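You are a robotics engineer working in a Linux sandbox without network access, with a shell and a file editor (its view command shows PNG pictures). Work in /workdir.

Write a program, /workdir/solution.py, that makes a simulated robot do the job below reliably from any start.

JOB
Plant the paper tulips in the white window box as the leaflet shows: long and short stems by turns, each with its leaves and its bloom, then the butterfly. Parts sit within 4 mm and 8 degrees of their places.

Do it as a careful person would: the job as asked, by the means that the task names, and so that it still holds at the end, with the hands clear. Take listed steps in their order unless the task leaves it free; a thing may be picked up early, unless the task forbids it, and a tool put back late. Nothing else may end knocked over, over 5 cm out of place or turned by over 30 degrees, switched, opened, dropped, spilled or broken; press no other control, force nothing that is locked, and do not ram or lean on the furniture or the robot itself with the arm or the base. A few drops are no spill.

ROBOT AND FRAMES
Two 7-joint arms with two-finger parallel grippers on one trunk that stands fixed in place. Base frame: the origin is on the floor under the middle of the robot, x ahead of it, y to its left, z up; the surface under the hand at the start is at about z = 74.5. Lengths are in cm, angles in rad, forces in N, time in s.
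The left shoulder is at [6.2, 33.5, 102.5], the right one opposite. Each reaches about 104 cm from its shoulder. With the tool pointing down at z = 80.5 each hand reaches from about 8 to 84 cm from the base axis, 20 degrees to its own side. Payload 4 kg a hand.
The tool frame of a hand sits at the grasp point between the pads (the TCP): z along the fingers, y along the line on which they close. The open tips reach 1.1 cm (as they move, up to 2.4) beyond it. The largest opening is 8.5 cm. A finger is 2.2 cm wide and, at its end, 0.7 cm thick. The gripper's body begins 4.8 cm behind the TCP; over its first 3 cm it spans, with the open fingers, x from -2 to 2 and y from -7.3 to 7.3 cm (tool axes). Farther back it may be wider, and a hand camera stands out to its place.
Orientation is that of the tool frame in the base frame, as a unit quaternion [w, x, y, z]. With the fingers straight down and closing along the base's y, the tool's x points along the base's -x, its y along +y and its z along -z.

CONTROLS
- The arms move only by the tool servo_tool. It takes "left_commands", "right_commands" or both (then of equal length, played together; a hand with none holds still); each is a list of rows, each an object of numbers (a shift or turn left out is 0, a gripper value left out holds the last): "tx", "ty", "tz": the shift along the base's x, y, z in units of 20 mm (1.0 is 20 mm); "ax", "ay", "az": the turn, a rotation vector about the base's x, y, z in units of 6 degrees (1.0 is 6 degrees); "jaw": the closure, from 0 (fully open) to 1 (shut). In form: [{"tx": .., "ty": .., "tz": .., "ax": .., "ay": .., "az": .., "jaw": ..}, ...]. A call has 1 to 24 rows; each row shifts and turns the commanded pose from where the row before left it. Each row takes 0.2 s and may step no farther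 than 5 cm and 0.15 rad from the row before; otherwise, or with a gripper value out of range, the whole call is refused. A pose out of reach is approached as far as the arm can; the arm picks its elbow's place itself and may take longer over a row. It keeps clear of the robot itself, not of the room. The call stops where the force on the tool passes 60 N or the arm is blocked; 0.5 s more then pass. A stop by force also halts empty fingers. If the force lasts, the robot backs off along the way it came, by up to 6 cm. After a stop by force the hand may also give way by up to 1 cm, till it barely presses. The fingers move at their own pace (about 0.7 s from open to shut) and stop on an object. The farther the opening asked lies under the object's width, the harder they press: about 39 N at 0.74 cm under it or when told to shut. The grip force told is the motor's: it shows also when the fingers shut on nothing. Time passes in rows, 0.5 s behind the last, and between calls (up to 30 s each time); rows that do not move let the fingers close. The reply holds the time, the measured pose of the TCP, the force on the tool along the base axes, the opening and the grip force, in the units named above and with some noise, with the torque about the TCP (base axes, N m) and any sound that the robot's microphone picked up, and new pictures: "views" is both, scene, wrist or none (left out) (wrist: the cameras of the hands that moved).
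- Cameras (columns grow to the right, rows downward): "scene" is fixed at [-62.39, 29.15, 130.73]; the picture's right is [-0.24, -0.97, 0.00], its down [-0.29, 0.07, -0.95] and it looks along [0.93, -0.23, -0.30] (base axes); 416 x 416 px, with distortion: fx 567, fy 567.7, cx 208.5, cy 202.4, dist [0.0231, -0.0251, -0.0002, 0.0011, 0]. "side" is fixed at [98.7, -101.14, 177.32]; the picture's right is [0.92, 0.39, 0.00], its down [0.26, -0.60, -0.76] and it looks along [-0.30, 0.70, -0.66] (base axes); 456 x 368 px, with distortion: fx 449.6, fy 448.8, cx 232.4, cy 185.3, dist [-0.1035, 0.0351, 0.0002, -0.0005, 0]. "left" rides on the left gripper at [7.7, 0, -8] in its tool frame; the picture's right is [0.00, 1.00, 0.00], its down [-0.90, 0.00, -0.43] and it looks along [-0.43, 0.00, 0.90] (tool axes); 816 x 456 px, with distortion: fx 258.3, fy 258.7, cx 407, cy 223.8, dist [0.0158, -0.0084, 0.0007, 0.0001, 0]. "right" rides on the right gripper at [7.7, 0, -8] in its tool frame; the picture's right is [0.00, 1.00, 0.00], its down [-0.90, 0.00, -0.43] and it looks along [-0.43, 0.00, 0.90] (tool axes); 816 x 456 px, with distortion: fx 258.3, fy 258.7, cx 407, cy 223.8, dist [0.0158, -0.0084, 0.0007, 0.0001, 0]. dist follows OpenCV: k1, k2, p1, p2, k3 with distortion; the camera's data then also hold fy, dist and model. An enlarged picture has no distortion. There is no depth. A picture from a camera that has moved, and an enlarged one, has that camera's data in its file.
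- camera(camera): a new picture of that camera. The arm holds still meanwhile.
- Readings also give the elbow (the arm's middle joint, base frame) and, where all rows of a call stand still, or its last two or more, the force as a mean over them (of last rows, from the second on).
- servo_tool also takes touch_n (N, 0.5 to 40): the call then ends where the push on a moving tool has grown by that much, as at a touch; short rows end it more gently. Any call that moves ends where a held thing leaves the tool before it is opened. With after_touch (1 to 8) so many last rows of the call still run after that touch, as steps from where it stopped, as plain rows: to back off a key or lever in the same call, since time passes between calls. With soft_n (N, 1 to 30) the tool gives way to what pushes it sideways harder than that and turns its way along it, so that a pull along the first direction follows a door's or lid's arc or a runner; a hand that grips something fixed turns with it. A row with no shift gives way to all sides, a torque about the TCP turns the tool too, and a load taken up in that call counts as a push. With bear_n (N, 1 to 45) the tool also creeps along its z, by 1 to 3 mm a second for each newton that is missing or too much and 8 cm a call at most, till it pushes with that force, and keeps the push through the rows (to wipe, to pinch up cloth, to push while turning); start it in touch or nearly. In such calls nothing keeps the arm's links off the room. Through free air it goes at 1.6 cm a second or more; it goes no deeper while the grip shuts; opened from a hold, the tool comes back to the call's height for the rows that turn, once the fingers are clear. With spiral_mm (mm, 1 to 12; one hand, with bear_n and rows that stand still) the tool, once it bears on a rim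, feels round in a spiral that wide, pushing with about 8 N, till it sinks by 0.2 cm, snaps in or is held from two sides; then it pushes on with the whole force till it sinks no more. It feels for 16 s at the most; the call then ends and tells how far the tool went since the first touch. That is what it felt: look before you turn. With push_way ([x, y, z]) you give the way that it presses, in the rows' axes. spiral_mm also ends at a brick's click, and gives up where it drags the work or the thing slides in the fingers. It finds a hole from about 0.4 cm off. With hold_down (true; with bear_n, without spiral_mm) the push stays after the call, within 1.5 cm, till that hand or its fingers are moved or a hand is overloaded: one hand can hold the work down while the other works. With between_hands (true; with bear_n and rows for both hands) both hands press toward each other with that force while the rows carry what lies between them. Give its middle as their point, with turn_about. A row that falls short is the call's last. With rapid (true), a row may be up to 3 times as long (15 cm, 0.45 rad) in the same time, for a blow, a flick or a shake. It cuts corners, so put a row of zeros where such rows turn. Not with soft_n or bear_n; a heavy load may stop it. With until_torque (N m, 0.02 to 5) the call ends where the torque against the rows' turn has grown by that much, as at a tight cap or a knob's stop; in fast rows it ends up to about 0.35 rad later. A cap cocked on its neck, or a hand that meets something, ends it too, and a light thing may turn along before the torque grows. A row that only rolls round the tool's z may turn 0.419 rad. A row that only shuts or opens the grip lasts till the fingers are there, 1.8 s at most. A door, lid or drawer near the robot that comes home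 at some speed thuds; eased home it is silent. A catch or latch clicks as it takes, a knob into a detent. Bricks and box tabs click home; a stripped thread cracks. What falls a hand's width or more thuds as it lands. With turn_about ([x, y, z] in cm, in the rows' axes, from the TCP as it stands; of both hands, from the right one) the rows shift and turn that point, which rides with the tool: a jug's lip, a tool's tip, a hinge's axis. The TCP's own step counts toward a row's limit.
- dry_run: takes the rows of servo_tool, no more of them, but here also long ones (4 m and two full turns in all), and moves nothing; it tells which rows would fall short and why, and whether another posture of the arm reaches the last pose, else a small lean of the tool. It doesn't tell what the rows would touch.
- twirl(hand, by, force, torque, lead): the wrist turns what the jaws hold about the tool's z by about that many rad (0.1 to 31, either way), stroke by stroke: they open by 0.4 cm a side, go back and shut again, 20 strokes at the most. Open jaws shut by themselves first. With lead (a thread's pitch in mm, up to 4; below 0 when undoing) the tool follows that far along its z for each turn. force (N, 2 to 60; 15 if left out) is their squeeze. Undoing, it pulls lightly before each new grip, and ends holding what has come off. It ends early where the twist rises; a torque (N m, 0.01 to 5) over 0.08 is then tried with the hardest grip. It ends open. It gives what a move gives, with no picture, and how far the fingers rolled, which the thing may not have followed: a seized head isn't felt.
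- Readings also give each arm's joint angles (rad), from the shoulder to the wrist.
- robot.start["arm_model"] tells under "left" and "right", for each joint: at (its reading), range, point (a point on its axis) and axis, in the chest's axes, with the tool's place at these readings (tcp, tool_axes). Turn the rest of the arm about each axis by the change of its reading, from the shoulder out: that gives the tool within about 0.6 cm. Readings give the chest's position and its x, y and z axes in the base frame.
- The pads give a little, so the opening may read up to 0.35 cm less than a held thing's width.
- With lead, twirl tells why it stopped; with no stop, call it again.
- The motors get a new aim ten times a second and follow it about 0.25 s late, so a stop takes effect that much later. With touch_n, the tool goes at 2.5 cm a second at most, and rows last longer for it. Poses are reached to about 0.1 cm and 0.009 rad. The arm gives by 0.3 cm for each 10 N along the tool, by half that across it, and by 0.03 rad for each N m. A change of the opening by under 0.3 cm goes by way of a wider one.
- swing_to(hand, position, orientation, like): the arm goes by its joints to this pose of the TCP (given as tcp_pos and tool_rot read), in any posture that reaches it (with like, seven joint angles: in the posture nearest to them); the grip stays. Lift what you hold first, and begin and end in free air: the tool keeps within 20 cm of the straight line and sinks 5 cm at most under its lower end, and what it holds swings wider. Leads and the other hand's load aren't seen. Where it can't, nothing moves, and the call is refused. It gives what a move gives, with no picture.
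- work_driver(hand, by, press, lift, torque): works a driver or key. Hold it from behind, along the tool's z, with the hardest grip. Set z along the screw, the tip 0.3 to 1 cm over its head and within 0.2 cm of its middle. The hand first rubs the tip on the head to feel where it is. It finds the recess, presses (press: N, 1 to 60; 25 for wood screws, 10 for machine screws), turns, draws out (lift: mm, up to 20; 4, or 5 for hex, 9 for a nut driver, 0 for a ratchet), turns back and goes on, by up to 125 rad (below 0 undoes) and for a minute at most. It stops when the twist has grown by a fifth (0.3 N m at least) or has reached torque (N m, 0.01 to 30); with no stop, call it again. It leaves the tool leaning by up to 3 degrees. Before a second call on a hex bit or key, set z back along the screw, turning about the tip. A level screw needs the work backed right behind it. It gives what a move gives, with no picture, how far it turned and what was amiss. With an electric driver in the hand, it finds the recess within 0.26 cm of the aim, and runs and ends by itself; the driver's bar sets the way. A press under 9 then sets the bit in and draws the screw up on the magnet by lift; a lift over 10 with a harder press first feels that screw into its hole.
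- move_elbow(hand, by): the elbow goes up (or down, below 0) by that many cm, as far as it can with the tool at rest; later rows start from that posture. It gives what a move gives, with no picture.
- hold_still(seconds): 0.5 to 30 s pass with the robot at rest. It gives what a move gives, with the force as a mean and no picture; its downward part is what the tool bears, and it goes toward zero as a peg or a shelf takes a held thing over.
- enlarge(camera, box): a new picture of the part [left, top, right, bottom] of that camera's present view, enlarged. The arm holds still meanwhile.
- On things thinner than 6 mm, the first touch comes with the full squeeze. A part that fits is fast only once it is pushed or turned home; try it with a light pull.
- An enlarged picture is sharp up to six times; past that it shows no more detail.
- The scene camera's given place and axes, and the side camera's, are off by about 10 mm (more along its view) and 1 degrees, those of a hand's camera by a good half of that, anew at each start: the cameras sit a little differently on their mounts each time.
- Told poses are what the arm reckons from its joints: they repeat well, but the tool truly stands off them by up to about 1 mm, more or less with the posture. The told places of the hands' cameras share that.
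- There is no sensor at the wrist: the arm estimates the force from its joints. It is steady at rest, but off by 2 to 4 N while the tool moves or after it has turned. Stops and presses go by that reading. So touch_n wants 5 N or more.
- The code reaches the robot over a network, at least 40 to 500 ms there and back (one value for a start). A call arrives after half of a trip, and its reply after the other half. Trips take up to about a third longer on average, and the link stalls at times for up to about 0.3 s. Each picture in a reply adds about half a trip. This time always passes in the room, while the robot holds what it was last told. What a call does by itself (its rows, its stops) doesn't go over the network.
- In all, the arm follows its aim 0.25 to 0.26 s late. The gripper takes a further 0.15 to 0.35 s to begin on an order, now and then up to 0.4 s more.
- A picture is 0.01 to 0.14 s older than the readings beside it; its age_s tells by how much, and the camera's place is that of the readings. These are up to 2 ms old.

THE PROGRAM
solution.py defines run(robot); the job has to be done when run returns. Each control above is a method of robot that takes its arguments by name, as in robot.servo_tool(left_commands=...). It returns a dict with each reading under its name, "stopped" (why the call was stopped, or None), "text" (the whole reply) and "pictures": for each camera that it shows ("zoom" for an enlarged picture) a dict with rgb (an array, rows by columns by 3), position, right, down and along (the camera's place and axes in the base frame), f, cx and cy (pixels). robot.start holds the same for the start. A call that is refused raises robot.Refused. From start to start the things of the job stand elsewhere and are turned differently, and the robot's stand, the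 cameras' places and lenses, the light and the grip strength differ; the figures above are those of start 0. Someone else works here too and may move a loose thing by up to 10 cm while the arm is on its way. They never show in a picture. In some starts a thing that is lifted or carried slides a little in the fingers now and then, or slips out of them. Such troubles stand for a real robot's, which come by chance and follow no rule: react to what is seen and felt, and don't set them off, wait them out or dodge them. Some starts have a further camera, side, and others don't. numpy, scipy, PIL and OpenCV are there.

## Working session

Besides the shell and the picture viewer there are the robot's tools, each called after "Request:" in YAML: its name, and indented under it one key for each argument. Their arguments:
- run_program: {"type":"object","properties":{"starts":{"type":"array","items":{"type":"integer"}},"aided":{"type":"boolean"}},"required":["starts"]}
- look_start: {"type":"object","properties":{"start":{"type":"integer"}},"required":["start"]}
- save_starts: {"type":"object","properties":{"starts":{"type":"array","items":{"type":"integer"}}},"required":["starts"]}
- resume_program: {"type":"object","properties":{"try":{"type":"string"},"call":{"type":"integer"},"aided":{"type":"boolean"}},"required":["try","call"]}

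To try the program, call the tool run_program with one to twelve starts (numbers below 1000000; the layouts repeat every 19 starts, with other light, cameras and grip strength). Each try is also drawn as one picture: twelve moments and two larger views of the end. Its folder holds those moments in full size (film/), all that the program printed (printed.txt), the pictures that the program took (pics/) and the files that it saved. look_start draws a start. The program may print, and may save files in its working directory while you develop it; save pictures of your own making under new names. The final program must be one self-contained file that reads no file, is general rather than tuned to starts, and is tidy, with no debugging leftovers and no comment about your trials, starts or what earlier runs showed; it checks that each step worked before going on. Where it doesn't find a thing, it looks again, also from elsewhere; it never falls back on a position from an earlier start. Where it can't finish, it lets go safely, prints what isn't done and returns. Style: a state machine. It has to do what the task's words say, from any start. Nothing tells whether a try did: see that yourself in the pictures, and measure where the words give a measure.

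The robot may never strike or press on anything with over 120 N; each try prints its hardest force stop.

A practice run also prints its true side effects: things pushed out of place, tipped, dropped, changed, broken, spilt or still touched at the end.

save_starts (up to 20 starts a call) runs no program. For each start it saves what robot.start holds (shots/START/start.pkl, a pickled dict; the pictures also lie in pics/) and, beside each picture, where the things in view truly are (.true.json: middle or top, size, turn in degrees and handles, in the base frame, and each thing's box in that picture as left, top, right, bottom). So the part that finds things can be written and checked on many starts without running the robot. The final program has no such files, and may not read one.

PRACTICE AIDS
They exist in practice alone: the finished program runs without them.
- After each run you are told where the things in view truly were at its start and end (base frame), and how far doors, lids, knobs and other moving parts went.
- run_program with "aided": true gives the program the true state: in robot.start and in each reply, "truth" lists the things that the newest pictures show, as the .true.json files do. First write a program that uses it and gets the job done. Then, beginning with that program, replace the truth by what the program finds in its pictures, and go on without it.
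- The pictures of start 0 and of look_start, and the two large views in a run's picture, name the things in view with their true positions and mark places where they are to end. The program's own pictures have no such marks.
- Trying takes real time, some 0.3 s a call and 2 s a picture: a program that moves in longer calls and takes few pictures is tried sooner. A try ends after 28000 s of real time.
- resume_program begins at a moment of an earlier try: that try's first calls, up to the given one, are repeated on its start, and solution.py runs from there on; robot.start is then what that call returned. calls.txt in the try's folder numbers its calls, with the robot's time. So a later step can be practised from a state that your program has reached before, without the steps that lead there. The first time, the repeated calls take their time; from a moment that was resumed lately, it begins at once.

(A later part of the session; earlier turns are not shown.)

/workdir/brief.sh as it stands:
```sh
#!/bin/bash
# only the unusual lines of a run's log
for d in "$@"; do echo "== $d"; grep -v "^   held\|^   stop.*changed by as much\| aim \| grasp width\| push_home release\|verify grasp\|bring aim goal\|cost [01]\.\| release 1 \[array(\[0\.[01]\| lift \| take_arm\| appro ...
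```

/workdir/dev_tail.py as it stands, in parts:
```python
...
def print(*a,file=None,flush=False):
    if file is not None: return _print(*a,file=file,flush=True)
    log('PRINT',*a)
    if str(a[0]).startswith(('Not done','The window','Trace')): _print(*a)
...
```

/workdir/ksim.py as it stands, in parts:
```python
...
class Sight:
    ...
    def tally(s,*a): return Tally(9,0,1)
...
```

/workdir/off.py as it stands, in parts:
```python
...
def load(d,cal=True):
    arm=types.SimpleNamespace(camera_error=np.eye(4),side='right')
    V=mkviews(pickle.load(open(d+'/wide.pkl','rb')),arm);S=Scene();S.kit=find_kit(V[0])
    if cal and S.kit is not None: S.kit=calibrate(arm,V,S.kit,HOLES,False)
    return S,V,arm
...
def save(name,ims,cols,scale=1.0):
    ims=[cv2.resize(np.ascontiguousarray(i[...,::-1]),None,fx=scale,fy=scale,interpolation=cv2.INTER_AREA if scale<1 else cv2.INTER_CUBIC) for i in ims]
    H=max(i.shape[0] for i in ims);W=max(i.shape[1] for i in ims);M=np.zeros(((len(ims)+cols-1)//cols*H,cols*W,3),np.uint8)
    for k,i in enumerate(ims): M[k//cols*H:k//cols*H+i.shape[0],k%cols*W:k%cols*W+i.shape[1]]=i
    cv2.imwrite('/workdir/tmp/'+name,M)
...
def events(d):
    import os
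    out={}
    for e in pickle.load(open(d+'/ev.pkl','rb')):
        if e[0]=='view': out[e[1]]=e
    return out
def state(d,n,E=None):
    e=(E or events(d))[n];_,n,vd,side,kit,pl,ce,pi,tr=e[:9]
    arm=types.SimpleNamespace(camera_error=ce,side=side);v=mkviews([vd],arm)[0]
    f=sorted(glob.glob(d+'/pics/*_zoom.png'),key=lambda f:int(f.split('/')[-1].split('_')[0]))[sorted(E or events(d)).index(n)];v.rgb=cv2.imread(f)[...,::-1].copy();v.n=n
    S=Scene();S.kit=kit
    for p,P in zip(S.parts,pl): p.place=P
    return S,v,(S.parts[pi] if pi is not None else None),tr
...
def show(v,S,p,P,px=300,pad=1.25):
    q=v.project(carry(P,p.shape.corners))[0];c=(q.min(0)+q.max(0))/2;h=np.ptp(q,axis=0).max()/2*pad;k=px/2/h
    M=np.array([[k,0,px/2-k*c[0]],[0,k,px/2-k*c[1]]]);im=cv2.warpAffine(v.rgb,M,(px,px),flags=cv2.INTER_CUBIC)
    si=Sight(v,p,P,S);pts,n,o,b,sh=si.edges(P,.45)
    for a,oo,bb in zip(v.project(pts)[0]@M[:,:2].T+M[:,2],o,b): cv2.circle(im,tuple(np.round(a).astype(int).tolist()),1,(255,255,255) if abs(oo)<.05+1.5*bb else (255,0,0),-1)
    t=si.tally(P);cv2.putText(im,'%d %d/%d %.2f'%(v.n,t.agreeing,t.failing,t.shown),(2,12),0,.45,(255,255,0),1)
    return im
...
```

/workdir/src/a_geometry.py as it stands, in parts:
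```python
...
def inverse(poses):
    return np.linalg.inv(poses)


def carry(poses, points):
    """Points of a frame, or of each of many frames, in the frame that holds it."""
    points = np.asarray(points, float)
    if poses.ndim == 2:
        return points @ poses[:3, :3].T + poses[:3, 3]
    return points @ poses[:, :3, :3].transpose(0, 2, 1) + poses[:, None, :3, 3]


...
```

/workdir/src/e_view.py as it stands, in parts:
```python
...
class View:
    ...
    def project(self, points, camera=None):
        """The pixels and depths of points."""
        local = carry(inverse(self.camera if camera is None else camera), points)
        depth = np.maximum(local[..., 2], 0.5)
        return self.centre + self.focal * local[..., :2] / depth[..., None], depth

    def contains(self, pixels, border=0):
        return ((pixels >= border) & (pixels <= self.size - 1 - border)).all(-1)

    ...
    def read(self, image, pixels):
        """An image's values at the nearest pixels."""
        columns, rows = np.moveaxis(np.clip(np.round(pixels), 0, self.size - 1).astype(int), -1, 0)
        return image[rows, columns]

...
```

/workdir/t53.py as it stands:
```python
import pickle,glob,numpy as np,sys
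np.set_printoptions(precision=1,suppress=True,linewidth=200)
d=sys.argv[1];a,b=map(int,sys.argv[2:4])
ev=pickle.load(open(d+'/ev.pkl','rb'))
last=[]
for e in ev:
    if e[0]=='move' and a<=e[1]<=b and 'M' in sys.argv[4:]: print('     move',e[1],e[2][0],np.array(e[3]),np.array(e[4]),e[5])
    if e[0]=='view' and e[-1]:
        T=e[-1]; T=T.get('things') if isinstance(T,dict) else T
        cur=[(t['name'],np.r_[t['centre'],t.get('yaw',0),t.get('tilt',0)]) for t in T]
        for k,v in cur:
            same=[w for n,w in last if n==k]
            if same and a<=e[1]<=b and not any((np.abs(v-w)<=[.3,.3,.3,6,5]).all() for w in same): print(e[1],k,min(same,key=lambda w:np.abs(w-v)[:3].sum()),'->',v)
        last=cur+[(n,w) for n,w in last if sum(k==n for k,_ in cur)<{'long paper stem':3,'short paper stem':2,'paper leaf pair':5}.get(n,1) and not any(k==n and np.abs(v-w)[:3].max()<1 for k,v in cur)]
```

```bash
cd /workdir && cat src/g_fit.py
```

```text
# ---------------------------------------------------------------------------------------------
# Fitting a part's shape to pictures


def outline(view, shape, place):
    """Points on the shape's outline in a view, their outward normals, and the piece of each."""
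    scale = view.focal / view.project(carry(place, shape.middle))[1]
    points, normals, owners, hulls = [], [], [], []
    for index, piece in enumerate(shape.pieces):
        corners = carry(place, piece)
        order, pixels = view.hull(corners)
        sides = np.roll(pixels, -1, 0) - pixels
        outward = unit(sides[:, ::-1] * (1, -1))
        ends = np.cumsum(length(sides))
        marks = np.linspace(0, ends[-1], int(np.clip(ends[-1] / scale / 0.25, 4, 200)), endpoint=False) + 0.01
        side = np.minimum(np.searchsorted(ends, marks), len(ends) - 1)
        left = ((ends[side] - marks) / (length(sides)[side] + 1e-9))[:, None]
        points.append(left * corners[order[side]] + (1 - left) * corners[np.roll(order, -1)[side]])
        normals.append(outward[side])
        owners.append(np.full(len(side), index))
        hulls.append((outward, (outward * pixels).sum(1)))
    points, normals, owners = map(np.concatenate, (points, normals, owners))
    beyond = view.project(points)[0] + 1.5 * normals
    free = np.all([(beyond @ outward.T - limits).max(1) > 0 for outward, limits in hulls], axis=0)
    return points[free], normals[free], owners[free]


@dataclass
class Tally:
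    """How many points of an outline lie on an edge, how many do not, and what share of it shows."""
    agreeing: int
    failing: int
    shown: float

    @property
    def confirms(self):
        return self.shown > 0.2 and self.agreeing > 1.5 * self.failing

    @property
    def refutes(self):
        return self.shown > 0.3 and self.agreeing < 0.7 * self.failing


class Sight:
    """What one view can tell of one part."""

    def __init__(self, view, part, place, scene):
        self.view, self.part, self.screens = view, part, scene.screens()
        depth = view.project(carry(place, part.shape.middle))[1]
        self.clutter = view.cover(other for other in scene.located(but=[part])
                                  if other.colour == part.colour or view.project(other.middle)[1] < depth)

    def edges(self, place, reach):
        """The outline's points that show, their normals, the offsets in cm of the edges seen beside
        them, the blur of these in cm, and the share of the outline that shows."""
        view, part = self.view, self.part
        points, normals, owners = outline(view, part.shape, place)
        pixels, depth = view.project(points)
        shown = view.shows(points, self.screens) & ~view.read(self.clutter, pixels)
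        points, normals, owners, pixels, depth = (v[shown] for v in (points, normals, owners, pixels, depth))
        scale, offsets = view.focal / depth, np.full(len(points), np.inf)
        wooden = (owners == 0) & (part.shape is BUTTERFLY)
        for colour, some in (("wood", wooden), (part.colour, ~wooden)):
            if some.any():
                offsets[some] = view.edge_offsets(pixels[some], normals[some], colour, reach * scale.mean())
        return points, normals, offsets / scale, 0.25 / scale + 0.002 * depth + 0.01, shown.sum() / max(len(shown), 1)

    def tally(self, place, slack=0.05):
        _, _, offsets, blur, shown = self.edges(place, 0.4 + slack)
        agreeing = int((np.abs(offsets) < slack + 1.5 * blur).sum())
        return Tally(agreeing, len(offsets) - agreeing, shown)

    def equations(self, place, reach, within):
        """Weighted rows that tie a small motion, in the frame within, to the edges."""
        points, normals, offsets, blur, _ = self.edges(place, reach)
        found = np.isfinite(offsets)
        points, normals, offsets, blur = (v[found] for v in (points, normals, offsets, blur))
        local = carry(inverse(self.view.camera), points)
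        ways = np.c_[normals, -(normals * local[:, :2]).sum(1) / local[:, 2]] @ self.view.camera[:3, :3].T
        ways = ways @ within[:3, :3]
        weights = 0.35 / blur / (1 + (offsets / np.maximum(0.4 * reach, 2 * blur)) ** 2)
        return np.c_[ways, np.cross(carry(inverse(within), points), ways), offsets] * weights[:, None]


@dataclass
class Guess:
    """An expected place, with the spread of its shifts (cm) and turns (degrees) in some frame."""
    place: np.ndarray
    within: np.ndarray
    spread: tuple = (2, 2, 2, 40, 40, 40)


def fit_place(sights, guess, reaches, start=None):
    """The place at which a part's outline best lies on the edges in all the views."""
    place = guess.place if start is None else start
    stiffness = 1 / np.r_[guess.spread[:3], np.radians(guess.spread[3:])]
    for reach in reaches:
        within = place @ inverse(guess.place) @ guess.within
        change = inverse(guess.within) @ within
        stray = np.r_[change[:3, 3], rotation_between(np.eye(4), change)]
        rows = np.vstack([np.c_[np.diag(stiffness), -stray * stiffness], np.diag([2, 2, 2, 6, 6, 6, 0])[:6],
                          *(sight.equations(place, reach, within) for sight in sights)])
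        step = np.linalg.lstsq(rows[:, :6], rows[:, 6], rcond=None)[0]
        place = within @ twisted(np.eye(4), step, np.zeros(3)) @ inverse(within) @ place
    return place


def resting_guess(part, place, scene):
    """What to expect of a part near this place: that it is in a hole, on a stem, upright on a table, or none of these."""
    if part.shape in STEMS and place[2, 2] < 0:
        place = place @ part.shape.symmetries[-1]
    upright = frame(place[:3, 3], scene.kit[:3, 1] if part.shape in STEMS else place[:3, 1], Z)
    height = place[2, 3] - scene.kit[2, 3]
    holes = carry(scene.kit, np.vstack([HOLES, RACK_HOLES]))
    nearest = length(holes[:, :2] - carry(place, part.shape.core * Z)[:2]).argmin()
    if part.shape in RODS and place[2, 2] > 0.9 and length((holes[nearest] - place[:3, 3])[:2]) < 2.2:
        foot = holes[nearest] - (HOLE_DEPTH if nearest < len(HOLES) else RACK_LEVEL) * Z
        if part.shape is BUTTERFLY and nearest >= len(HOLES):
            waist = foot + RACK_LEVEL / 2 * Z
            return Guess(pose(waist - RACK_LEVEL / 2 * place[:3, 2], place[:3, :3]), pose(waist), (0.1, 0.1, 0.15, 8, 8, 40))
        return Guess(pose(foot, upright[:3, :3]), pose(holes[nearest]), (0.1, 0.1, 0.15, 2, 2, 40))
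    mouth = scene.mouth(part, place)
    if mouth is not None and height > SOIL_LEVEL - 1:
        on_stem = pose((*mouth[:2], place[2, 3]), upright[:3, :3])
        return Guess(on_stem, on_stem, (0.2, 0.2, 1, 2, 2, 40))
    spot = carry(inverse(scene.kit), place[:3, 3])[:2]
    if place[2, 2] > 0.99 and abs(height) < 0.5 and min(*(spot - MAT[0][:2]), *(MAT[1][:2] - spot)) > 1.5:
        return Guess(moved(upright, -height * Z), pose(place[:3, 3]), (2, 2, 0.12, 0.4, 0.4, 40))
    if place[2, 2] > 0.99 and height < 0.5:
        return Guess(upright, upright, (2, 2, 2, 0.4, 0.4, 40))
    return Guess(place, pose(carry(place, part.shape.middle)))


def refit(part, place, sights, scene):
    """The part's place by these sights, starting from a rough one."""
    for reaches in ((0.9, 0.7, 0.5, 0.4), (0.3, 0.2, 0.15, 0.15)):
        place = fit_place(sights, resting_guess(part, place, scene), reaches)
    return scene.threaded(part, place)


def spread_of(sights, point):
    """The widest angle between the lines of sight to a point, in degrees."""
    rays = unit(np.reshape([sight.view.eye - point for sight in sights], (-1, 3)))
    return np.degrees(np.arccos(np.clip((rays @ rays.T).min(initial=1), -1, 1)))


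HELD_REACHES = (0.8, 0.6, 0.4, 0.3, 0.2, 0.15, 0.15)


def fit_gripped(view, part, scene):
    """The place of an upright part that has been gripped and not yet lifted."""
    sight = Sight(view, part, part.place, scene)
    place = fit_place([sight], Guess(part.place, pose(part.middle), (0.2, 0.2, 0.15, 0.5, 0.5, 4)), HELD_REACHES)
    return place if sight.tally(place).confirms else part.place


def fit_held(view, part, scene):
    """The place of the part in the fingers; None if the view refutes it. It most likely sits as it did,
    else it has slid a little, else it has sagged and swung about the pads, else it sits askew."""
    sight, pads = Sight(view, part, part.place, scene), backed(view.tool, -1.3)

    def slid(sag, *degrees):
        return twisted(part.place, np.r_[-sag * Z, pads[:3, :3] @ np.radians(degrees)], pads[:3, 3])

    def merit(place):
        _, _, offsets, blur, _ = sight.edges(place, 0.3)
        return (np.exp(-(offsets / (1.5 * blur)) ** 2) - 0.3).sum()

    swung = [slid(sag, 0, swing, 0) for sag, swing in product((0, 0.8, 1.8), (0, -10, 10, -25, 25, -45, 45))]
    askew = [slid(0, *degrees) for degrees in product((0, -14, 14), repeat=3)]
    usual = [(1, (0.1, 0.15, 0.1, 1.5, 1.5, 1.5), swung[:1]), (0.93, (0.25, 0.25, 0.25, 5, 5, 5), swung[:3]),
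             (0.82, (1, 0.15, 1, 3, 20, 3), swung)]
    for cases in (usual, [(1, (0.4, 0.3, 0.4, 15, 15, 15), askew)]):
        fits = [(odds, fit_place([sight], Guess(part.place, pads, spread), HELD_REACHES, start))
                for odds, spread, starts in cases for start in starts]
        best = max(fits, key=lambda fit: fit[0] * merit(fit[1]))[1]
        if sight.tally(best).confirms:
            return best
        if not sight.tally(part.place, 0.2).refutes:
            return part.place
    return None


# ---------------------------------------------------------------------------------------------
# Searching for parts

CELL = 0.5
SEARCH_CORNER, SEARCH_CELLS = np.array([-33, -31, -4.5]), np.array([204, 132, 60])


@lru_cache(maxsize=None)
def all_turns():
    """Orientations about 20 degrees apart."""
    return np.array([turn(Z, heading) @ turn(Y, tilt) @ turn(Z, spin)
                     for tilt in range(10, 180, 20) for spin in range(0, 360, 20)
                     for heading in np.linspace(0, 360, round(18 * np.sin(np.radians(tilt))), endpoint=False)])


class ColourHull:
    """The cells of space that have a colour in two views or more, and lack it in hardly any."""

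    def __init__(self, views, colour, scene):
        self.views, self.grid = views, scene.kit @ pose(SEARCH_CORNER)
        self.screens, self.solids = scene.screens(), Boxes(scene.fixtures())
        coarse = np.argwhere(np.ones(SEARCH_CELLS // 3)) * 3 + 1
        near = self.holds(self.misses(coarse, colour), 1.2).reshape(SEARCH_CELLS // 3)
        cells = np.argwhere(np.kron(ndimage.binary_dilation(near), np.ones((3, 3, 3), bool)))
        cells = cells[self.solids.gap(self.points(cells)) > -0.3]
        misses = self.misses(cells, colour)
        self.doubt = np.ones(SEARCH_CELLS, np.float32)
        self.doubt[tuple(cells.T)] = (np.nansum(np.minimum(misses, 1), 0) + 0.3) / (np.isfinite(misses).sum(0) + 1)
        cells = cells[self.holds(misses, 0)]
        self.cells = cells[self.screens.gap(self.points(cells)) > 0.7]

    def points(self, cells):
        return carry(self.grid, CELL * cells)

    def misses(self, cells, colour):
        """How far each view has each cell outside the colour, in cm; nan where it cannot tell."""
        result = np.full((len(self.views), len(cells)), np.nan, np.float32)
        for row, view in zip(result, self.views):
            own = view.mask(colour)
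            if colour == "blue":
                own = ndimage.binary_closing(own, np.ones((11, 11)))
            outside = cv2.distanceTransform((~own).astype(np.uint8), cv2.DIST_L2, 3)
            others = np.any([view.mask(name) for name in COLOURS if name not in (colour, "wood")], axis=0)
            others = ndimage.binary_dilation(others) & (outside > 0)
            for first in range(0, len(cells), 8000):
                points = self.points(cells[first:first + 8000])
                pixels, depth = view.project(points)
                known = view.shows(points, self.screens) & ~view.read(others, pixels)
                row[first:first + 8000][known] = (view.read(outside, pixels) * depth / view.focal)[known]
        return result

    @staticmethod
    def holds(misses, slack):
        votes = (misses < 0.2 + slack).sum(0)
        return (votes >= 2) & ((misses > 0.4 + slack).sum(0) <= votes // 5)

    def take_lump(self, known):
        """The largest connected group of cells that no known part accounts for; None if there is none."""
        for part in known:
            skin = cKDTree(carry(part.place, part.shape.skin))
            self.cells = self.cells[skin.query(self.points(self.cells), distance_upper_bound=1.2)[0] > 1.2]
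        filled = np.zeros(SEARCH_CELLS, bool)
        filled[tuple(self.cells.T)] = True
        labels = ndimage.label(filled, np.ones((3, 3, 3)))[0][tuple(self.cells.T)]
        largest = labels == np.bincount(labels, minlength=1).argmax()
        return self.cells[largest] if largest.sum() >= 12 else None

    def discard(self, lump):
        self.cells = self.cells[cKDTree(lump).query(self.cells)[0] > 0]

    def places(self, shape, lump, turns, count):
        """Different places for a shape in a lump, with these turns, at which it best keeps within the colour."""
        origins, probes = lump[np.argsort(self.doubt[tuple(lump.T)], kind="stable")[:400]], shape.points
        if shape is BUTTERFLY:
            origins = np.round(lump.mean(0)).astype(int) + np.array(list(product((-1, 0, 1), (-1, 0, 1), range(-2, 3))))
            probes = probes[probes[:, 1] > 0.45]
        probes = probes[::len(probes) // 40 + 1] - shape.core
        strides = np.array(self.doubt.strides) // self.doubt.itemsize
        offsets = np.round(carry(turns, probes) / CELL).astype(int) @ strides
        cost = np.array([self.doubt.take(origin + offsets, mode="clip").mean(1) for origin in origins @ strides])
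        places, cost = moved(turns, CELL * origins[cost.argmin(0)]) @ pose(-shape.core), cost.min(0)
        if shape is BUTTERFLY:
            stick = carry(places, line((0, 0, 0.5), (0, 0, 9), 1.3)).reshape(-1, 3) / CELL
            misses = np.nan_to_num(np.minimum(self.misses(stick, "wood"), 1), nan=0.3).mean(0)
            cost += 0.3 * (misses + (self.solids.gap(self.points(stick)) < 0)).reshape(len(places), -1).mean(1)
        found = []
        for place in self.grid @ places[np.argsort(cost)[:200]]:
            if len(found) < count and all(shape.distance(place, other) > 0.5 * shape.radius for other in found):
                found.append(place)
        return found

    def starts(self, shape, lump):
        """Likely places for a shape in a lump: at rest on a table, or leaning anyhow."""
        count = 9 if shape is BUTTERFLY else 1 if shape in STEMS else 2
        resting = [self.places(shape, lump, np.array(turns_about_z(36)) @ rest, count) for rest in shape.rests]
        return sum(resting, []) + self.places(shape, lump, all_turns(), count + 1)


class Match:
    """A part's best fit to some views from a rough place, and how well the views bear it out."""

    def __init__(self, part, start, views, scene):
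        self.part, self.views, self.scene = part, views, scene
        sights = [Sight(view, part, start, scene) for view in views]
        self.place = refit(part, start, sights, scene)
        tallies = [sight.tally(self.place) for sight in sights]
        self.sights = [sight for sight, tally in zip(sights, tallies) if tally.confirms]
        self.agreeing, self.failing = sum(t.agreeing for t in tallies), sum(t.failing for t in tallies)
        self.score, self.middle = self.agreeing - self.failing, carry(self.place, part.shape.middle)

    @property
    def passes(self):
        """Whether views from different sides confirm it."""
        in_the_open = Boxes(self.scene.fixtures()).gap(self.middle) > 0
        return in_the_open and self.score > 40 and spread_of(self.sights, self.middle) > 12

    @property
    def convinces(self):
        return self.passes and self.agreeing > 4 * self.failing

    def improved(self, hops):
        """The best of this match and those from places near it. The hops are in the part's frame."""
        starts = [self.place @ twisted(np.eye(4), hop, self.part.shape.middle) for hop in hops]
        return best_of([self, *(Match(self.part, start, self.views, self.scene) for start in starts)])

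    def adopt(self):
        self.part.place, self.part.sights = self.place, []
        for sight in self.sights:
            self.part.keep(sight)


SPINS = np.outer((-0.6, 0.6), np.eye(6)[5])
HOPS = np.vstack([size * np.eye(6) for size in (-1, 1)] + [size * np.eye(6)[3:] for size in (-0.5, 0.5)])


def best_of(matches):
    return max(matches, key=lambda match: match.score)


def best_match(part, starts, points, views, scene):
    """The best match from these starts near some points."""
    def evidence(view):
        pixels, depth = view.project(points)
        return (view.read(view.mask(part.colour), pixels) & view.contains(pixels)).sum() * (view.focal / depth.mean()) ** 0.3

    sights = [Sight(view, part, starts[0], scene) for view in sorted(views, key=evidence)[-3:]]
    places = [fit_place(sights, resting_guess(part, start, scene), (1.2, 0.9, 0.7, 0.5, 0.3)) for start in starts]
    places.sort(key=lambda place: sum(t.failing - t.agreeing for t in (sight.tally(place) for sight in sights)))
    best = best_of(Match(part, place, views, scene) for place in places[:3])
    return best if part.shape in STEMS else best.improved(SPINS)


def search(scene, views):
    """Locates those missing parts that show in two or more of the views."""
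    for colour in dict.fromkeys(part.colour for part in scene.missing()):
        hull = ColourHull(views, colour, scene)
        for _ in range(16 if colour == "green" else 3):
            lump = hull.take_lump(scene.located())
            wanted = {part.name: part for part in scene.missing() if part.colour == colour}
            if lump is None or not wanted:
                break
            points = hull.points(lump)
            match = best_of(best_match(part, hull.starts(part.shape, lump) + likely_places(part, points, scene), points, views, scene)
                            for part in wanted.values())
            for _ in range(2):
                if match.sights and not match.convinces:
                    match = match.improved(HOPS)
            if match.passes:
                match.adopt()
            else:
                hull.discard(lump)


def likely_places(part, points, scene):
    """Of the places that the leaflet gives for such a part, those near the points."""
    places = [scene.kit @ task.place for task in TASKS if task.name == part.name]
    return [place for place in places if length(points - carry(place, part.shape.core)).min() < 2]
```

```bash
cd /workdir && W=150 ./brief.sh runs/017_start1 runs/017_start6 | grep -v "refused\|^PRINT\|^   stop" | head -130; python - <<'E'
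import pickle,glob,numpy as np
np.set_printoptions(precision=2,suppress=True,linewidth=200)
seen=set()
for d in sorted(glob.glob('/workdir/runs/017_*')):
    for e in pickle.load(open(d+'/ev.pkl','rb')):
        if e[0]=='swing' and not e[5]:
            k=tuple(np.round(e[4],0))
            if k not in seen: seen.add(k);print(d[-2:],e[1],e[2][0],e[3],np.array(e[4]))
E
```

```text
== runs/017_start1
5 59s survey missing [] kit [60.54  8.98 75.42] -45.01 cam [-0.23  0.18 -0.31] [ 0.13 -0.07  0.18] cpu 46
31 59s choose leaf pair [17.9  7.1  2.8] cost 6.5 right w 0.7 tilt 25 az 40 CLEAR up 1.00 cpu 26
45 114s release 1 [] err [-0.1  -0.08  0.02] tilt 0.1/0 yaw 42/-138.0 
48 114s choose butterfly [8.4 7.2 0.7] cost 16.4 left w 0.8 tilt 13 az -21 CLEAR up 0.12 cpu 6
66 167s verify choose err [-0.09 -0.04 -0.01] tilt 83.0/85 yaw 22/-158.0 
67 167s choose -> inspect [('butterfly', array([8.4, 7.2, 0.7]))] 
67 180s inspect missing [] 
   sound 170 ['heard: thud']
   FORCED DROP short stem [14.4 -2.  28.4]
168 348s bring SETBACK stopped on the way (forced drop)
174 351s choose -> inspect [('short stem', array([14.7, -1.9, 22.3]))] 
174 374s inspect missing [] 
   sound 258 ['heard: thud']
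   FORCED DROP leaf pair [12.4 -9.9 24.6]
256 496s bring SETBACK stopped on the way (forced drop)
262 500s choose -> inspect [('leaf pair', array([ 9.8, -9.5, 21.6]))] 
   noway 0 263
   noway 1 263
262 528s inspect missing [] cpu 5
   sound 291 ['heard: thud']
   FORCED DROP leaf pair [11.1 -3.1 26.3]
286 569s bring SETBACK stopped on the way (forced drop)
295 572s choose -> inspect [('leaf pair', array([11. ,  0. , 24.1]))] 
295 597s inspect missing [] 
307 597s choose leaf pair [48.4 -5.1  2.8] cost 6.8 right w 0.7 tilt 36 az 62 up 1.00 cpu 20
321 643s release 1 [] err [-0.1   0.01  0.01] tilt 0.0/0 yaw 159/159.0 
344 677s choose leaf pair [39.2 16.3  2.8] cost 6.9 right w 0.7 tilt 48 az 57 up 1.00 cpu 19
   FORCED DROP leaf pair [38.9  5.2 12.3]
354 718s bring SETBACK stopped on the way (forced drop)
360 721s choose -> inspect [('leaf pair', array([38.3,  8. ,  8.9]))] 
360 732s inspect missing [] 
367 732s choose -> inspect [('leaf pair', array([ 15.2, -11.4,   1.1])), ('leaf pair', array([37.6,  9.1,  1.8]))] 
367 751s inspect missing [] 
377 751s choose red bloom [ 20.5 -15.    2.5] cost 6.6 right w 3.55 tilt 29 az 0 CLEAR up 1.00 cpu 4
391 781s release 1 [] err [-0.14 -0.06  0.04] tilt 0.0/0 yaw -168/11.0 
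394 781s choose leaf pair [ 15.2 -11.3   1.2] cost 8.5 right w 0.7 tilt 10 az 123 up 0.08 cpu 21
   noway 2 414
421 858s release 1 [] err [ 0.03  0.08 -0.  ] tilt 0.1/0 yaw -78/-79.0 
450 901s choose leaf pair [37.6  9.   1.9] cost 7.6 right w 3.595243224674656 tilt 39 az 75 RESCUE up 0.34 
459 923s bring put_down stage [ 25.5 -12.6   1.8] up 0.34 tilt 39 az 75 
461 930s release 0 [] err [-5.39  0.57  1.4 ] tilt 70.2/78 yaw -10/87.0 
464 930s choose -> inspect [('leaf pair', array([ 24.1, -10.4,   3.1]))] 
464 944s inspect missing [] cpu 5
471 944s choose -> inspect [('leaf pair', array([27.4, -7.1,  1.8]))] 
471 960s inspect missing [] 
478 960s choose red bloom [ 33.9 -10.4   2.4] cost 4.8 right w 3.55 tilt 44 az 56 CLEAR up 1.00 cpu 5
502 998s bring put_down stage [ 33.9 -10.4   0. ] up 1.00 tilt 45 az 55 
504 1006s release 0 [] err [-3.65 -0.84 -0.14] tilt 0.2/87 yaw -168/11.0 
507 1006s choose -> inspect [('red bloom', array([ 34. , -10.3,   1.5]))] 
507 1018s inspect missing [] 
514 1018s choose red bloom [35.9 -7.3  1.7] cost 8.9 right w 3.55 tilt 17 az 56 CLEAR up 0.05 cpu 6
527 1051s release 1 [] err [-0.19 -0.25 -0.02] tilt 87.1/87 yaw 46/45.0 
530 1051s choose -> inspect [('red bloom', array([-7. , -9.5,  1.7]))] 
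530 1060s inspect missing [] 
537 1060s choose leaf pair [27.4 -7.1  1.8] cost 6.3 right w 3.7010112127467045 tilt 25 az 75 RESCUE up 0.20 
545 1077s bring put_down stage [  8.3 -12.6   2.3] up 0.20 tilt 25 az 74 
547 1084s release 0 [] err [-0.27 -1.73  0.8 ] tilt 78.7/85 yaw 88/12.0 
550 1084s choose -> inspect [('leaf pair', array([ 10. , -10.6,   1.8]))] 
550 1098s inspect missing [] 
557 1098s choose leaf pair [ 9.1 -9.2  1. ] cost 17.2 right w 0.7 tilt 19 az 45 up 0.09 cpu 19
570 1142s release 1 [] err [-0.26  0.03 -0.15] tilt 84.1/85 yaw -180/4.0 
573 1142s choose -> inspect [('leaf pair', array([ 10. , -10.5,   1. ]))] 
573 1155s inspect missing [] 
580 1155s choose leaf pair [ 10.3 -10.3   1.1] cost 9.0 right w 0.7 tilt 11 az -165 up 0.08 cpu 17
601 1216s release 1 [] err [-0.07  0.01 -0.02] tilt 0.1/0 yaw -110/72.0 
626 1260s release 1 [array([0.  , 0.17])] err [-0.01  0.02  0.02] tilt 0.0/0 yaw -45/135.0 
670 1322s choose red bloom [-7.1 -9.3  1.7] cost 2.1 right w 3.55 tilt 11 az -86 up 0.06 
739 1434s choose butterfly [8.4 7.4 0.7] cost 12.4 left w 0.8 tilt 35 az -21 up 0.08 cpu 22
760 1512s release 1 [] err [0.17 0.1  0.06] tilt 1.7/3 yaw 160/-11.0 
763 1512s choose -> inspect [('leaf pair', array([0. , 0. , 7.2])), ('yellow bloom', array([ 5.5,  0. , 14.5])), ('pink bloom', array([11. , -0. , 17.
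763 1525s inspect missing ['leaf pair', 'red bloom'] cpu 12
770 1525s choose -> hunt [] 
770 1570s hunt missing ['long stem'] cpu 16
783 1570s choose -> hunt [] 
783 1613s hunt missing ['long stem'] cpu 5
795 1613s choose -> hunt [] 
795 1634s hunt missing ['long stem'] cpu 36
804 1634s choose SETBACK no way to fetch a long stem
831 1716s choose -> finish [] 
== runs/017_start6
5 76s survey missing [] kit [60.79  1.85 75.44] -44.93 cam [-0.08  0.56  1.79] [-0.02  0.14 -0.05] cpu 53
132 303s insert try_again left [ 0.14 -0.11  4.39] f [-0.9 -0.9  0.3] 
150 324s release 1 [array([0., 0.])] err [ 0.17 -0.1   0.04] tilt 0.0/0 yaw -45/-59.0 
222 449s verify choose err [ 0.16 -0.16  0.02] tilt 0.1/0 yaw -125/55.0 
223 449s choose -> inspect [('pink bloom', array([ 31.8, -18.6,   2.4]))] 
223 464s inspect missing [] 
231 470s verify choose err [ 0.16 -0.14  0.03] tilt 0.1/0 yaw -125/55.0 
232 470s choose -> inspect [('leaf pair', array([ 39.4, -21.4,   2.8]))] 
232 499s inspect missing [] 
267 542s choose leaf pair [47.6 -8.8  2.7] cost 2.6 right w 2.55 tilt 41 az -5 up 1.00 
268 546s verify choose err [ 0.2  -0.2   0.03] tilt 0.3/0 yaw -154/26.0 
269 546s choose -> inspect [('leaf pair', array([47.7, -8.9,  2.8]))] 
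269 566s inspect missing [] 
279 566s choose leaf pair [47.7 -8.9  2.9] cost 2.6 right w 2.55 tilt 42 az -7 up 1.00 
   FORCED DROP leaf pair [45.2 -8.4 14.4]
288 584s bring SETBACK stopped on the way (forced drop)
294 590s choose -> inspect [('leaf pair', array([47.7, -9.1, 11.4]))] 
294 603s inspect missing [] cpu 4
333 664s verify choose err [ 0.15 -0.02 -0.04] tilt 0.1/0 yaw 110/110.0 
334 664s choose -> inspect [('yellow bloom', array([ -3. , -17.1,   2.3]))] 
334 690s inspect missing ['long stem'] cpu 3
347 690s choose -> hunt [] 
347 709s hunt missing ['long stem'] cpu 12
356 709s choose -> hunt [] 
356 748s hunt missing ['long stem'] cpu 18
367 748s choose -> hunt [] 
367 810s hunt missing ['long stem'] cpu 32
380 810s choose SETBACK no way to fetch a long stem
   sound 391 ['heard: thud']
   FORCED DROP yellow bloom [ 0.7 -9.4 19.6]
389 860s bring SETBACK stopped on the way (forced drop)
395 864s choose -> inspect [('yellow bloom', array([ 0.9, -9.1, 18.3]))] 
395 886s inspect missing [] cpu 6
405 886s choose yellow bloom [-2.  -7.4  1.7] cost 10.8 right w 3.55 tilt 16 az 143 up 0.02 cpu 6
418 922s release 1 [] err [ 0.18 -0.44 -0.05] tilt 87.0/87 yaw 95/92.0 
421 922s choose -> inspect [('yellow bloom', array([ -6. , -10.5,   1.6])), ('butterfly', array([-19.3,  -4.6,   0.7]))] 
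421 945s inspect missing ['long stem'] 
430 945s choose -> hunt [] 
430 965s hunt missing ['long stem'] cpu 25
439 965s choose -> hunt [] 
439 1015s hunt missing ['long stem'] cpu 25
450 1015s choose -> hunt [] 
450 1066s hunt missing ['long stem'] cpu 31
   FORCED DROP yellow bloom [ 5.5 -1.5 29.9]
469 1124s bring SETBACK stopped on the way (forced drop)
478 1128s choose -> inspect [('yellow bloom', array([ 5.5, -0. , 29.4]))] 
478 1152s inspect missing ['long stem'] cpu 9
490 1152s choose -> hunt [] 
490 1196s hunt missing ['long stem'] cpu 11
t1 404 r [ 0.58  0.8   0.75  1.03 -0.71  1.45 -1.88] [-0.32  1.18 -0.29  0.86 -0.98  1.63  2.43]
t1 414 r [ 0.08  0.89  0.32  0.53  0.48  0.05 -1.49] [-0.08  0.95  0.14  0.59  1.23 -0.9  -1.3 ]
t1 592 r [-0.03  1.06 -0.75  0.5  -2.03 -0.79  1.94] [-0.2   1.13 -0.5   0.53 -1.56  0.37  1.66]
t1 593 r [-0.03  1.06 -0.75  0.5  -2.03 -0.79  1.94] [-0.19  1.11 -0.51  0.47 -1.55  0.4   1.58]
t1 596 r [-0.09  1.1  -0.55  0.3  -1.82 -0.05  1.77] [-0.22  1.14 -0.45  0.3  -1.41  0.8   1.42]
17 447 l [-1.48 -0.23 -1.67  1.84 -0.31  1.07  0.32] [-1.21 -0.9  -1.75  1.35 -0.12  1.51 -1.5 ]
17 450 l [-1.38 -0.19 -1.59  1.74 -0.26  1.18  0.26] [-1.23 -0.86 -1.73  1.26 -0.09  1.6  -1.47]
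17 498 l [-0.08  0.43 -0.3   1.81 -0.19  0.93 -1.19] [-0.7   1.07 -0.9   1.98 -0.81  0.65  2.4 ]
17 499 l [-0.08  0.43 -0.3   1.81 -0.19  0.93 -1.19] [-0.8   1.19 -1.12  1.98 -0.45  0.53  2.05]
17 500 l [-0.08  0.43 -0.3   1.81 -0.19  0.93 -1.19] [-0.56  0.91 -0.64  1.99 -1.05  0.86  2.58]
18 140 r [-0.93 -0.15 -0.59  1.78 -0.42  1.47  0.64] [-1.07 -0.82 -1.53  1.81 -0.09  1.17 -1.34]
18 495 r [ 0.55 -0.25  0.    1.87  0.42  0.94  2.45] [ 0.33 -0.   -0.    1.66  1.25 -0.03  2.52]
t2 409 r [-0.69 -0.13 -0.8   1.79 -0.75  0.74  0.8 ] [-1.08 -0.79 -1.45  2.   -0.55  0.34 -0.29]
t2 410 r [-0.69 -0.13 -0.8   1.79 -0.75  0.74  0.8 ] [-1.02 -0.75 -1.26  1.81 -0.46  0.6  -0.29]
t3 93 r [ 0.61  0.39  0.25  1.04 -1.98 -0.19  1.79] [ 0.44  0.46  0.33  0.91 -1.15  0.71  1.15]
t3 95 r [ 0.61  0.39  0.25  1.04 -1.98 -0.19  1.79] [ 0.45  0.3   0.13  1.12 -0.99  0.77  1.54]
t3 97 r [ 0.61  0.39  0.25  1.04 -1.98 -0.19  1.79] [ 0.64  0.36  0.17  1.08 -1.16  0.25  1.46]
t3 371 r [ 0.34  0.81 -0.67  0.48 -2.64 -1.94 -2.75] [ 0.44  0.79 -0.49  0.48 -1.99 -0.97 -1.99]
t3 372 r [ 0.34  0.81 -0.67  0.48 -2.64 -1.94 -2.75] [ 0.44  0.79 -0.5   0.47 -1.98 -0.97 -2.  ]
t3 374 r [ 0.3   0.69 -0.7   0.57 -2.68 -1.96 -2.78] [ 0.42  0.68 -0.52  0.57 -2.01 -0.99 -2.03]
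t3 379 r [ 0.72  0.41  0.02  0.97 -1.75 -0.12 -1.52] [ 0.74  0.52 -0.    0.78 -0.89  0.91 -0.63]
t3 380 r [ 0.72  0.41  0.02  0.97 -1.75 -0.12 -1.52] [ 0.5   0.31  0.01  1.09 -0.88  0.81 -0.9 ]
t3 383 r [ 0.72  0.41  0.02  0.97 -1.75 -0.12 -1.52] [ 0.79  0.47  0.18  0.88 -0.63 -0.58 -1.83]
t3 387 r [ 0.72  0.41  0.02  0.97 -1.75 -0.12 -1.52] [ 0.34  0.52  0.01  0.77 -0.88  0.91 -0.51]
t6 314 r [-0.5   1.04 -1.    0.95 -1.91 -0.7   1.97] [-0.67  0.95 -1.08  1.66 -1.23  0.12  2.2 ]
```

```bash
cd /workdir && python t53.py runs/017_start1 735 770 | cut -c1-150; cat > t54.py <<'E'
exec(open('off.py').read())
d=sys.argv[1];a,b=int(sys.argv[2]),int(sys.argv[3]);E=events(d);ns=[n for n in sorted(E) if a<=n<=b]
S0=state(d,ns[0],E)[0];S1=state(d,min(n for n in E if n>b),E)[0]
lost=[i for i,(p,q) in enumerate(zip(S0.parts,S1.parts)) if p.place is not None and q.place is None]
if len(sys.argv)>4: lost=[int(sys.argv[4])]
print(lost,[carry(inverse(S0.kit),S0.parts[i].middle) for i in lost]);ims=[]
for i in lost[:1]:
  for n in ns:
    S,v,_,tr=state(d,n,E);p=S.parts[i];P=S0.parts[i].place
    t=Sight(v,p,P,S).tally(P,.2);print(n,t,v.size,v.focal)
    if v.contains(v.project(carry(P,p.shape.middle))[0]): ims.append(show(v,S,p,P,320,1.1))
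save('a.png',ims[:8],4)
E
OMP_NUM_THREADS=1 python t54.py runs/017_start6 333 346
```

```text
739 orange paper tulip [76.2 -6.7 96.3 44.   0. ] -> [76.2 -6.5 92.9 44.   0. ]
751 paper leaf pair [ 60.6   9.1  83.4 135.    0. ] -> [ 60.5   9.1  83.4 169.    0. ]
751 red paper tulip [60.6  9.  92.9 45.   0. ] -> [60.1  9.  92.9 51.   2. ]
751 blue butterfly pick [  72.1    7.2   75.9 -158.    85. ] -> [  62.8   16.3   81.3 -158.    88. ]
755 blue butterfly pick [  62.8   16.3   81.3 -158.    88. ] -> [ 45.8  13.7  87.1 -10.    2. ]
763 blue butterfly pick [ 45.8  13.7  87.1 -10.    2. ] -> [ 45.9  13.6  81.3 -11.    3. ]
[] []Traceback (most recent call last):
  File "/workdir/t54.py", line 12, in <module>
    save('a.png',ims[:8],4)
    ~~~~^^^^^^^^^^^^^^^^^^^
  File "<string>", line 27, in save
ValueError: max() iterable argument is empty
```

View /workdir/tmp/a.png

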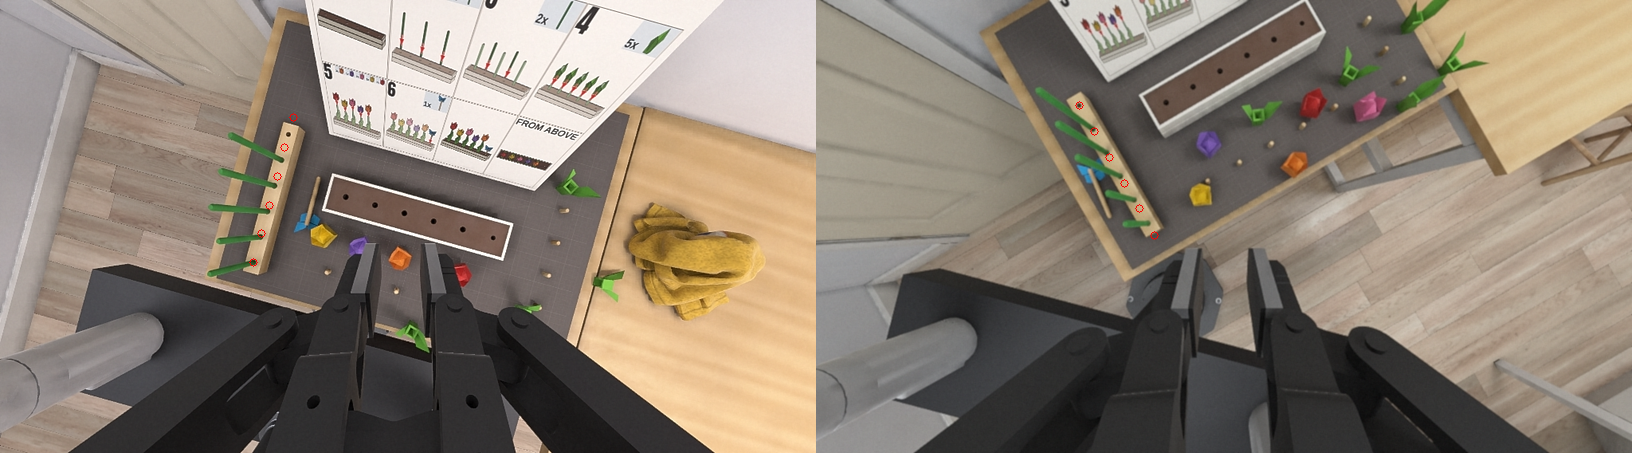

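```bash
cd /workdir && OMP_NUM_THREADS=1 python t54.py runs/017_start6 333 347 2>&1 | tail -12;  grep -n "^33[0-9] \|^34[0-9] " runs/017_start6/log.txt | cut -c1-200; W=150 ./brief.sh runs/017_start6 | grep -v "refused\|^PRINT\|^   stop" | tail -22
```

```text
[0] [array([22.02, -0.01,  9.1 ])]
334 Tally(agreeing=0, failing=0, shown=np.float64(0.0)) [816 453] 242.6
339 Tally(agreeing=0, failing=0, shown=np.float64(0.0)) [816 453] 242.6
341 Tally(agreeing=0, failing=0, shown=np.float64(0.0)) [816 453] 242.6
347 Tally(agreeing=27, failing=44, shown=np.float64(0.3858695652173913)) [816 453] 242.6
125:332 660s choose yellow bloom [ -2.9 -17.1   2.3] cost 0.7 right w 3.55 tilt 14 az 65 up 1.00 
126:333 664s verify choose err [ 0.15 -0.02 -0.04] tilt 0.1/0 yaw 110/110.0 
127:334 664s choose -> inspect [('yellow bloom', array([ -3. , -17.1,   2.3]))] 
128:334 690s inspect missing ['long stem'] cpu 3
129:347 690s choose -> hunt [] 
130:347 709s hunt missing ['long stem'] cpu 12
644 1510s choose butterfly [-19.3  -4.6   0.8] cost 13.3 left w 0.8 tilt 13 az -97 up 0.11 cpu 20
670 1606s insert try_again left [0.05 0.05 3.45] f [ 1.6 -0.6  0.9] 
686 1626s release 0 [] err [ 0.28 -0.11  0.06] tilt 8.0/8 yaw 180/-3.0 
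689 1626s choose -> inspect [('butterfly', array([-13.3,  -7.4,   6.9]))] 
689 1652s inspect missing ['leaf pair', 'purple bloom'] cpu 8
699 1652s choose -> hunt [] 
699 1677s hunt missing ['short stem', 'leaf pair'] cpu 26
708 1677s choose -> hunt [] 
708 1743s hunt missing ['short stem'] cpu 10
721 1743s choose -> hunt [] 
721 1779s hunt missing ['short stem'] cpu 20
734 1779s choose SETBACK no way to fetch a short stem
739 1816s verify choose err [0.05 0.   0.08] tilt 7.6/8 yaw 175/-3.0 
740 1816s choose -> inspect [('butterfly', array([-13.6,  -7.5,   6.9]))] 
740 1847s inspect missing ['short stem'] 
752 1847s choose -> hunt [] 
752 1892s hunt missing ['short stem'] cpu 8
767 1892s choose -> hunt [] 
767 1923s hunt missing ['short stem'] cpu 7
776 1923s choose -> hunt [] 
776 1953s hunt missing ['short stem'] cpu 14
812 2013s choose -> finish [] 
```

```bash
cd /workdir && cat > t54.py <<'E'
exec(open('off.py').read())
d=sys.argv[1];E=events(d);ims=[]
for arg in sys.argv[2:]:
  a,b=map(int,arg.split(':'));ns=[n for n in sorted(E) if a<=n<=b]
  S0=state(d,ns[0],E)[0];S1=state(d,min(n for n in E if n>b),E)[0]
  lost=[i for i,(p,q) in enumerate(zip(S0.parts,S1.parts)) if p.place is not None and q.place is None]
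  print(lost,[(S0.parts[i].name,carry(inverse(S0.kit),S0.parts[i].middle)) for i in lost])
  for i in lost[:2]:
    for n in ns:
      S,v,_,tr=state(d,n,E);p=S.parts[i];P=S0.parts[i].place
      t=Sight(v,p,P,S).tally(P,.2);print(n,v.arm.side,t)
      if t.shown>.05: ims.append(show(v,S,p,P,300,1.1))
save('a.png',ims[:10],5)
E
OMP_NUM_THREADS=1 python t54.py runs/017_start6 333:347 686:699
```

```text
[0] [('long stem', array([22.02, -0.01,  9.1 ]))]
334 right Tally(agreeing=0, failing=0, shown=np.float64(0.0))
339 right Tally(agreeing=0, failing=0, shown=np.float64(0.0))
341 right Tally(agreeing=0, failing=0, shown=np.float64(0.0))
347 right Tally(agreeing=27, failing=44, shown=np.float64(0.3858695652173913))
[8, 13] [('leaf pair', array([16.51,  0.  ,  7.26])), ('purple bloom', array([16.48,  0.  , 14.48]))]
689 left Tally(agreeing=10, failing=26, shown=np.float64(0.1469387755102041))
692 left Tally(agreeing=0, failing=0, shown=np.float64(0.0))
694 left Tally(agreeing=22, failing=64, shown=np.float64(0.48863636363636365))
699 left Tally(agreeing=21, failing=0, shown=np.float64(0.09333333333333334))
689 left Tally(agreeing=0, failing=0, shown=np.float64(0.0))
692 left Tally(agreeing=0, failing=0, shown=np.float64(0.0))
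694 left Tally(agreeing=33, failing=54, shown=np.float64(0.7131147540983607))
699 left Tally(agreeing=0, failing=0, shown=np.float64(0.0))
```

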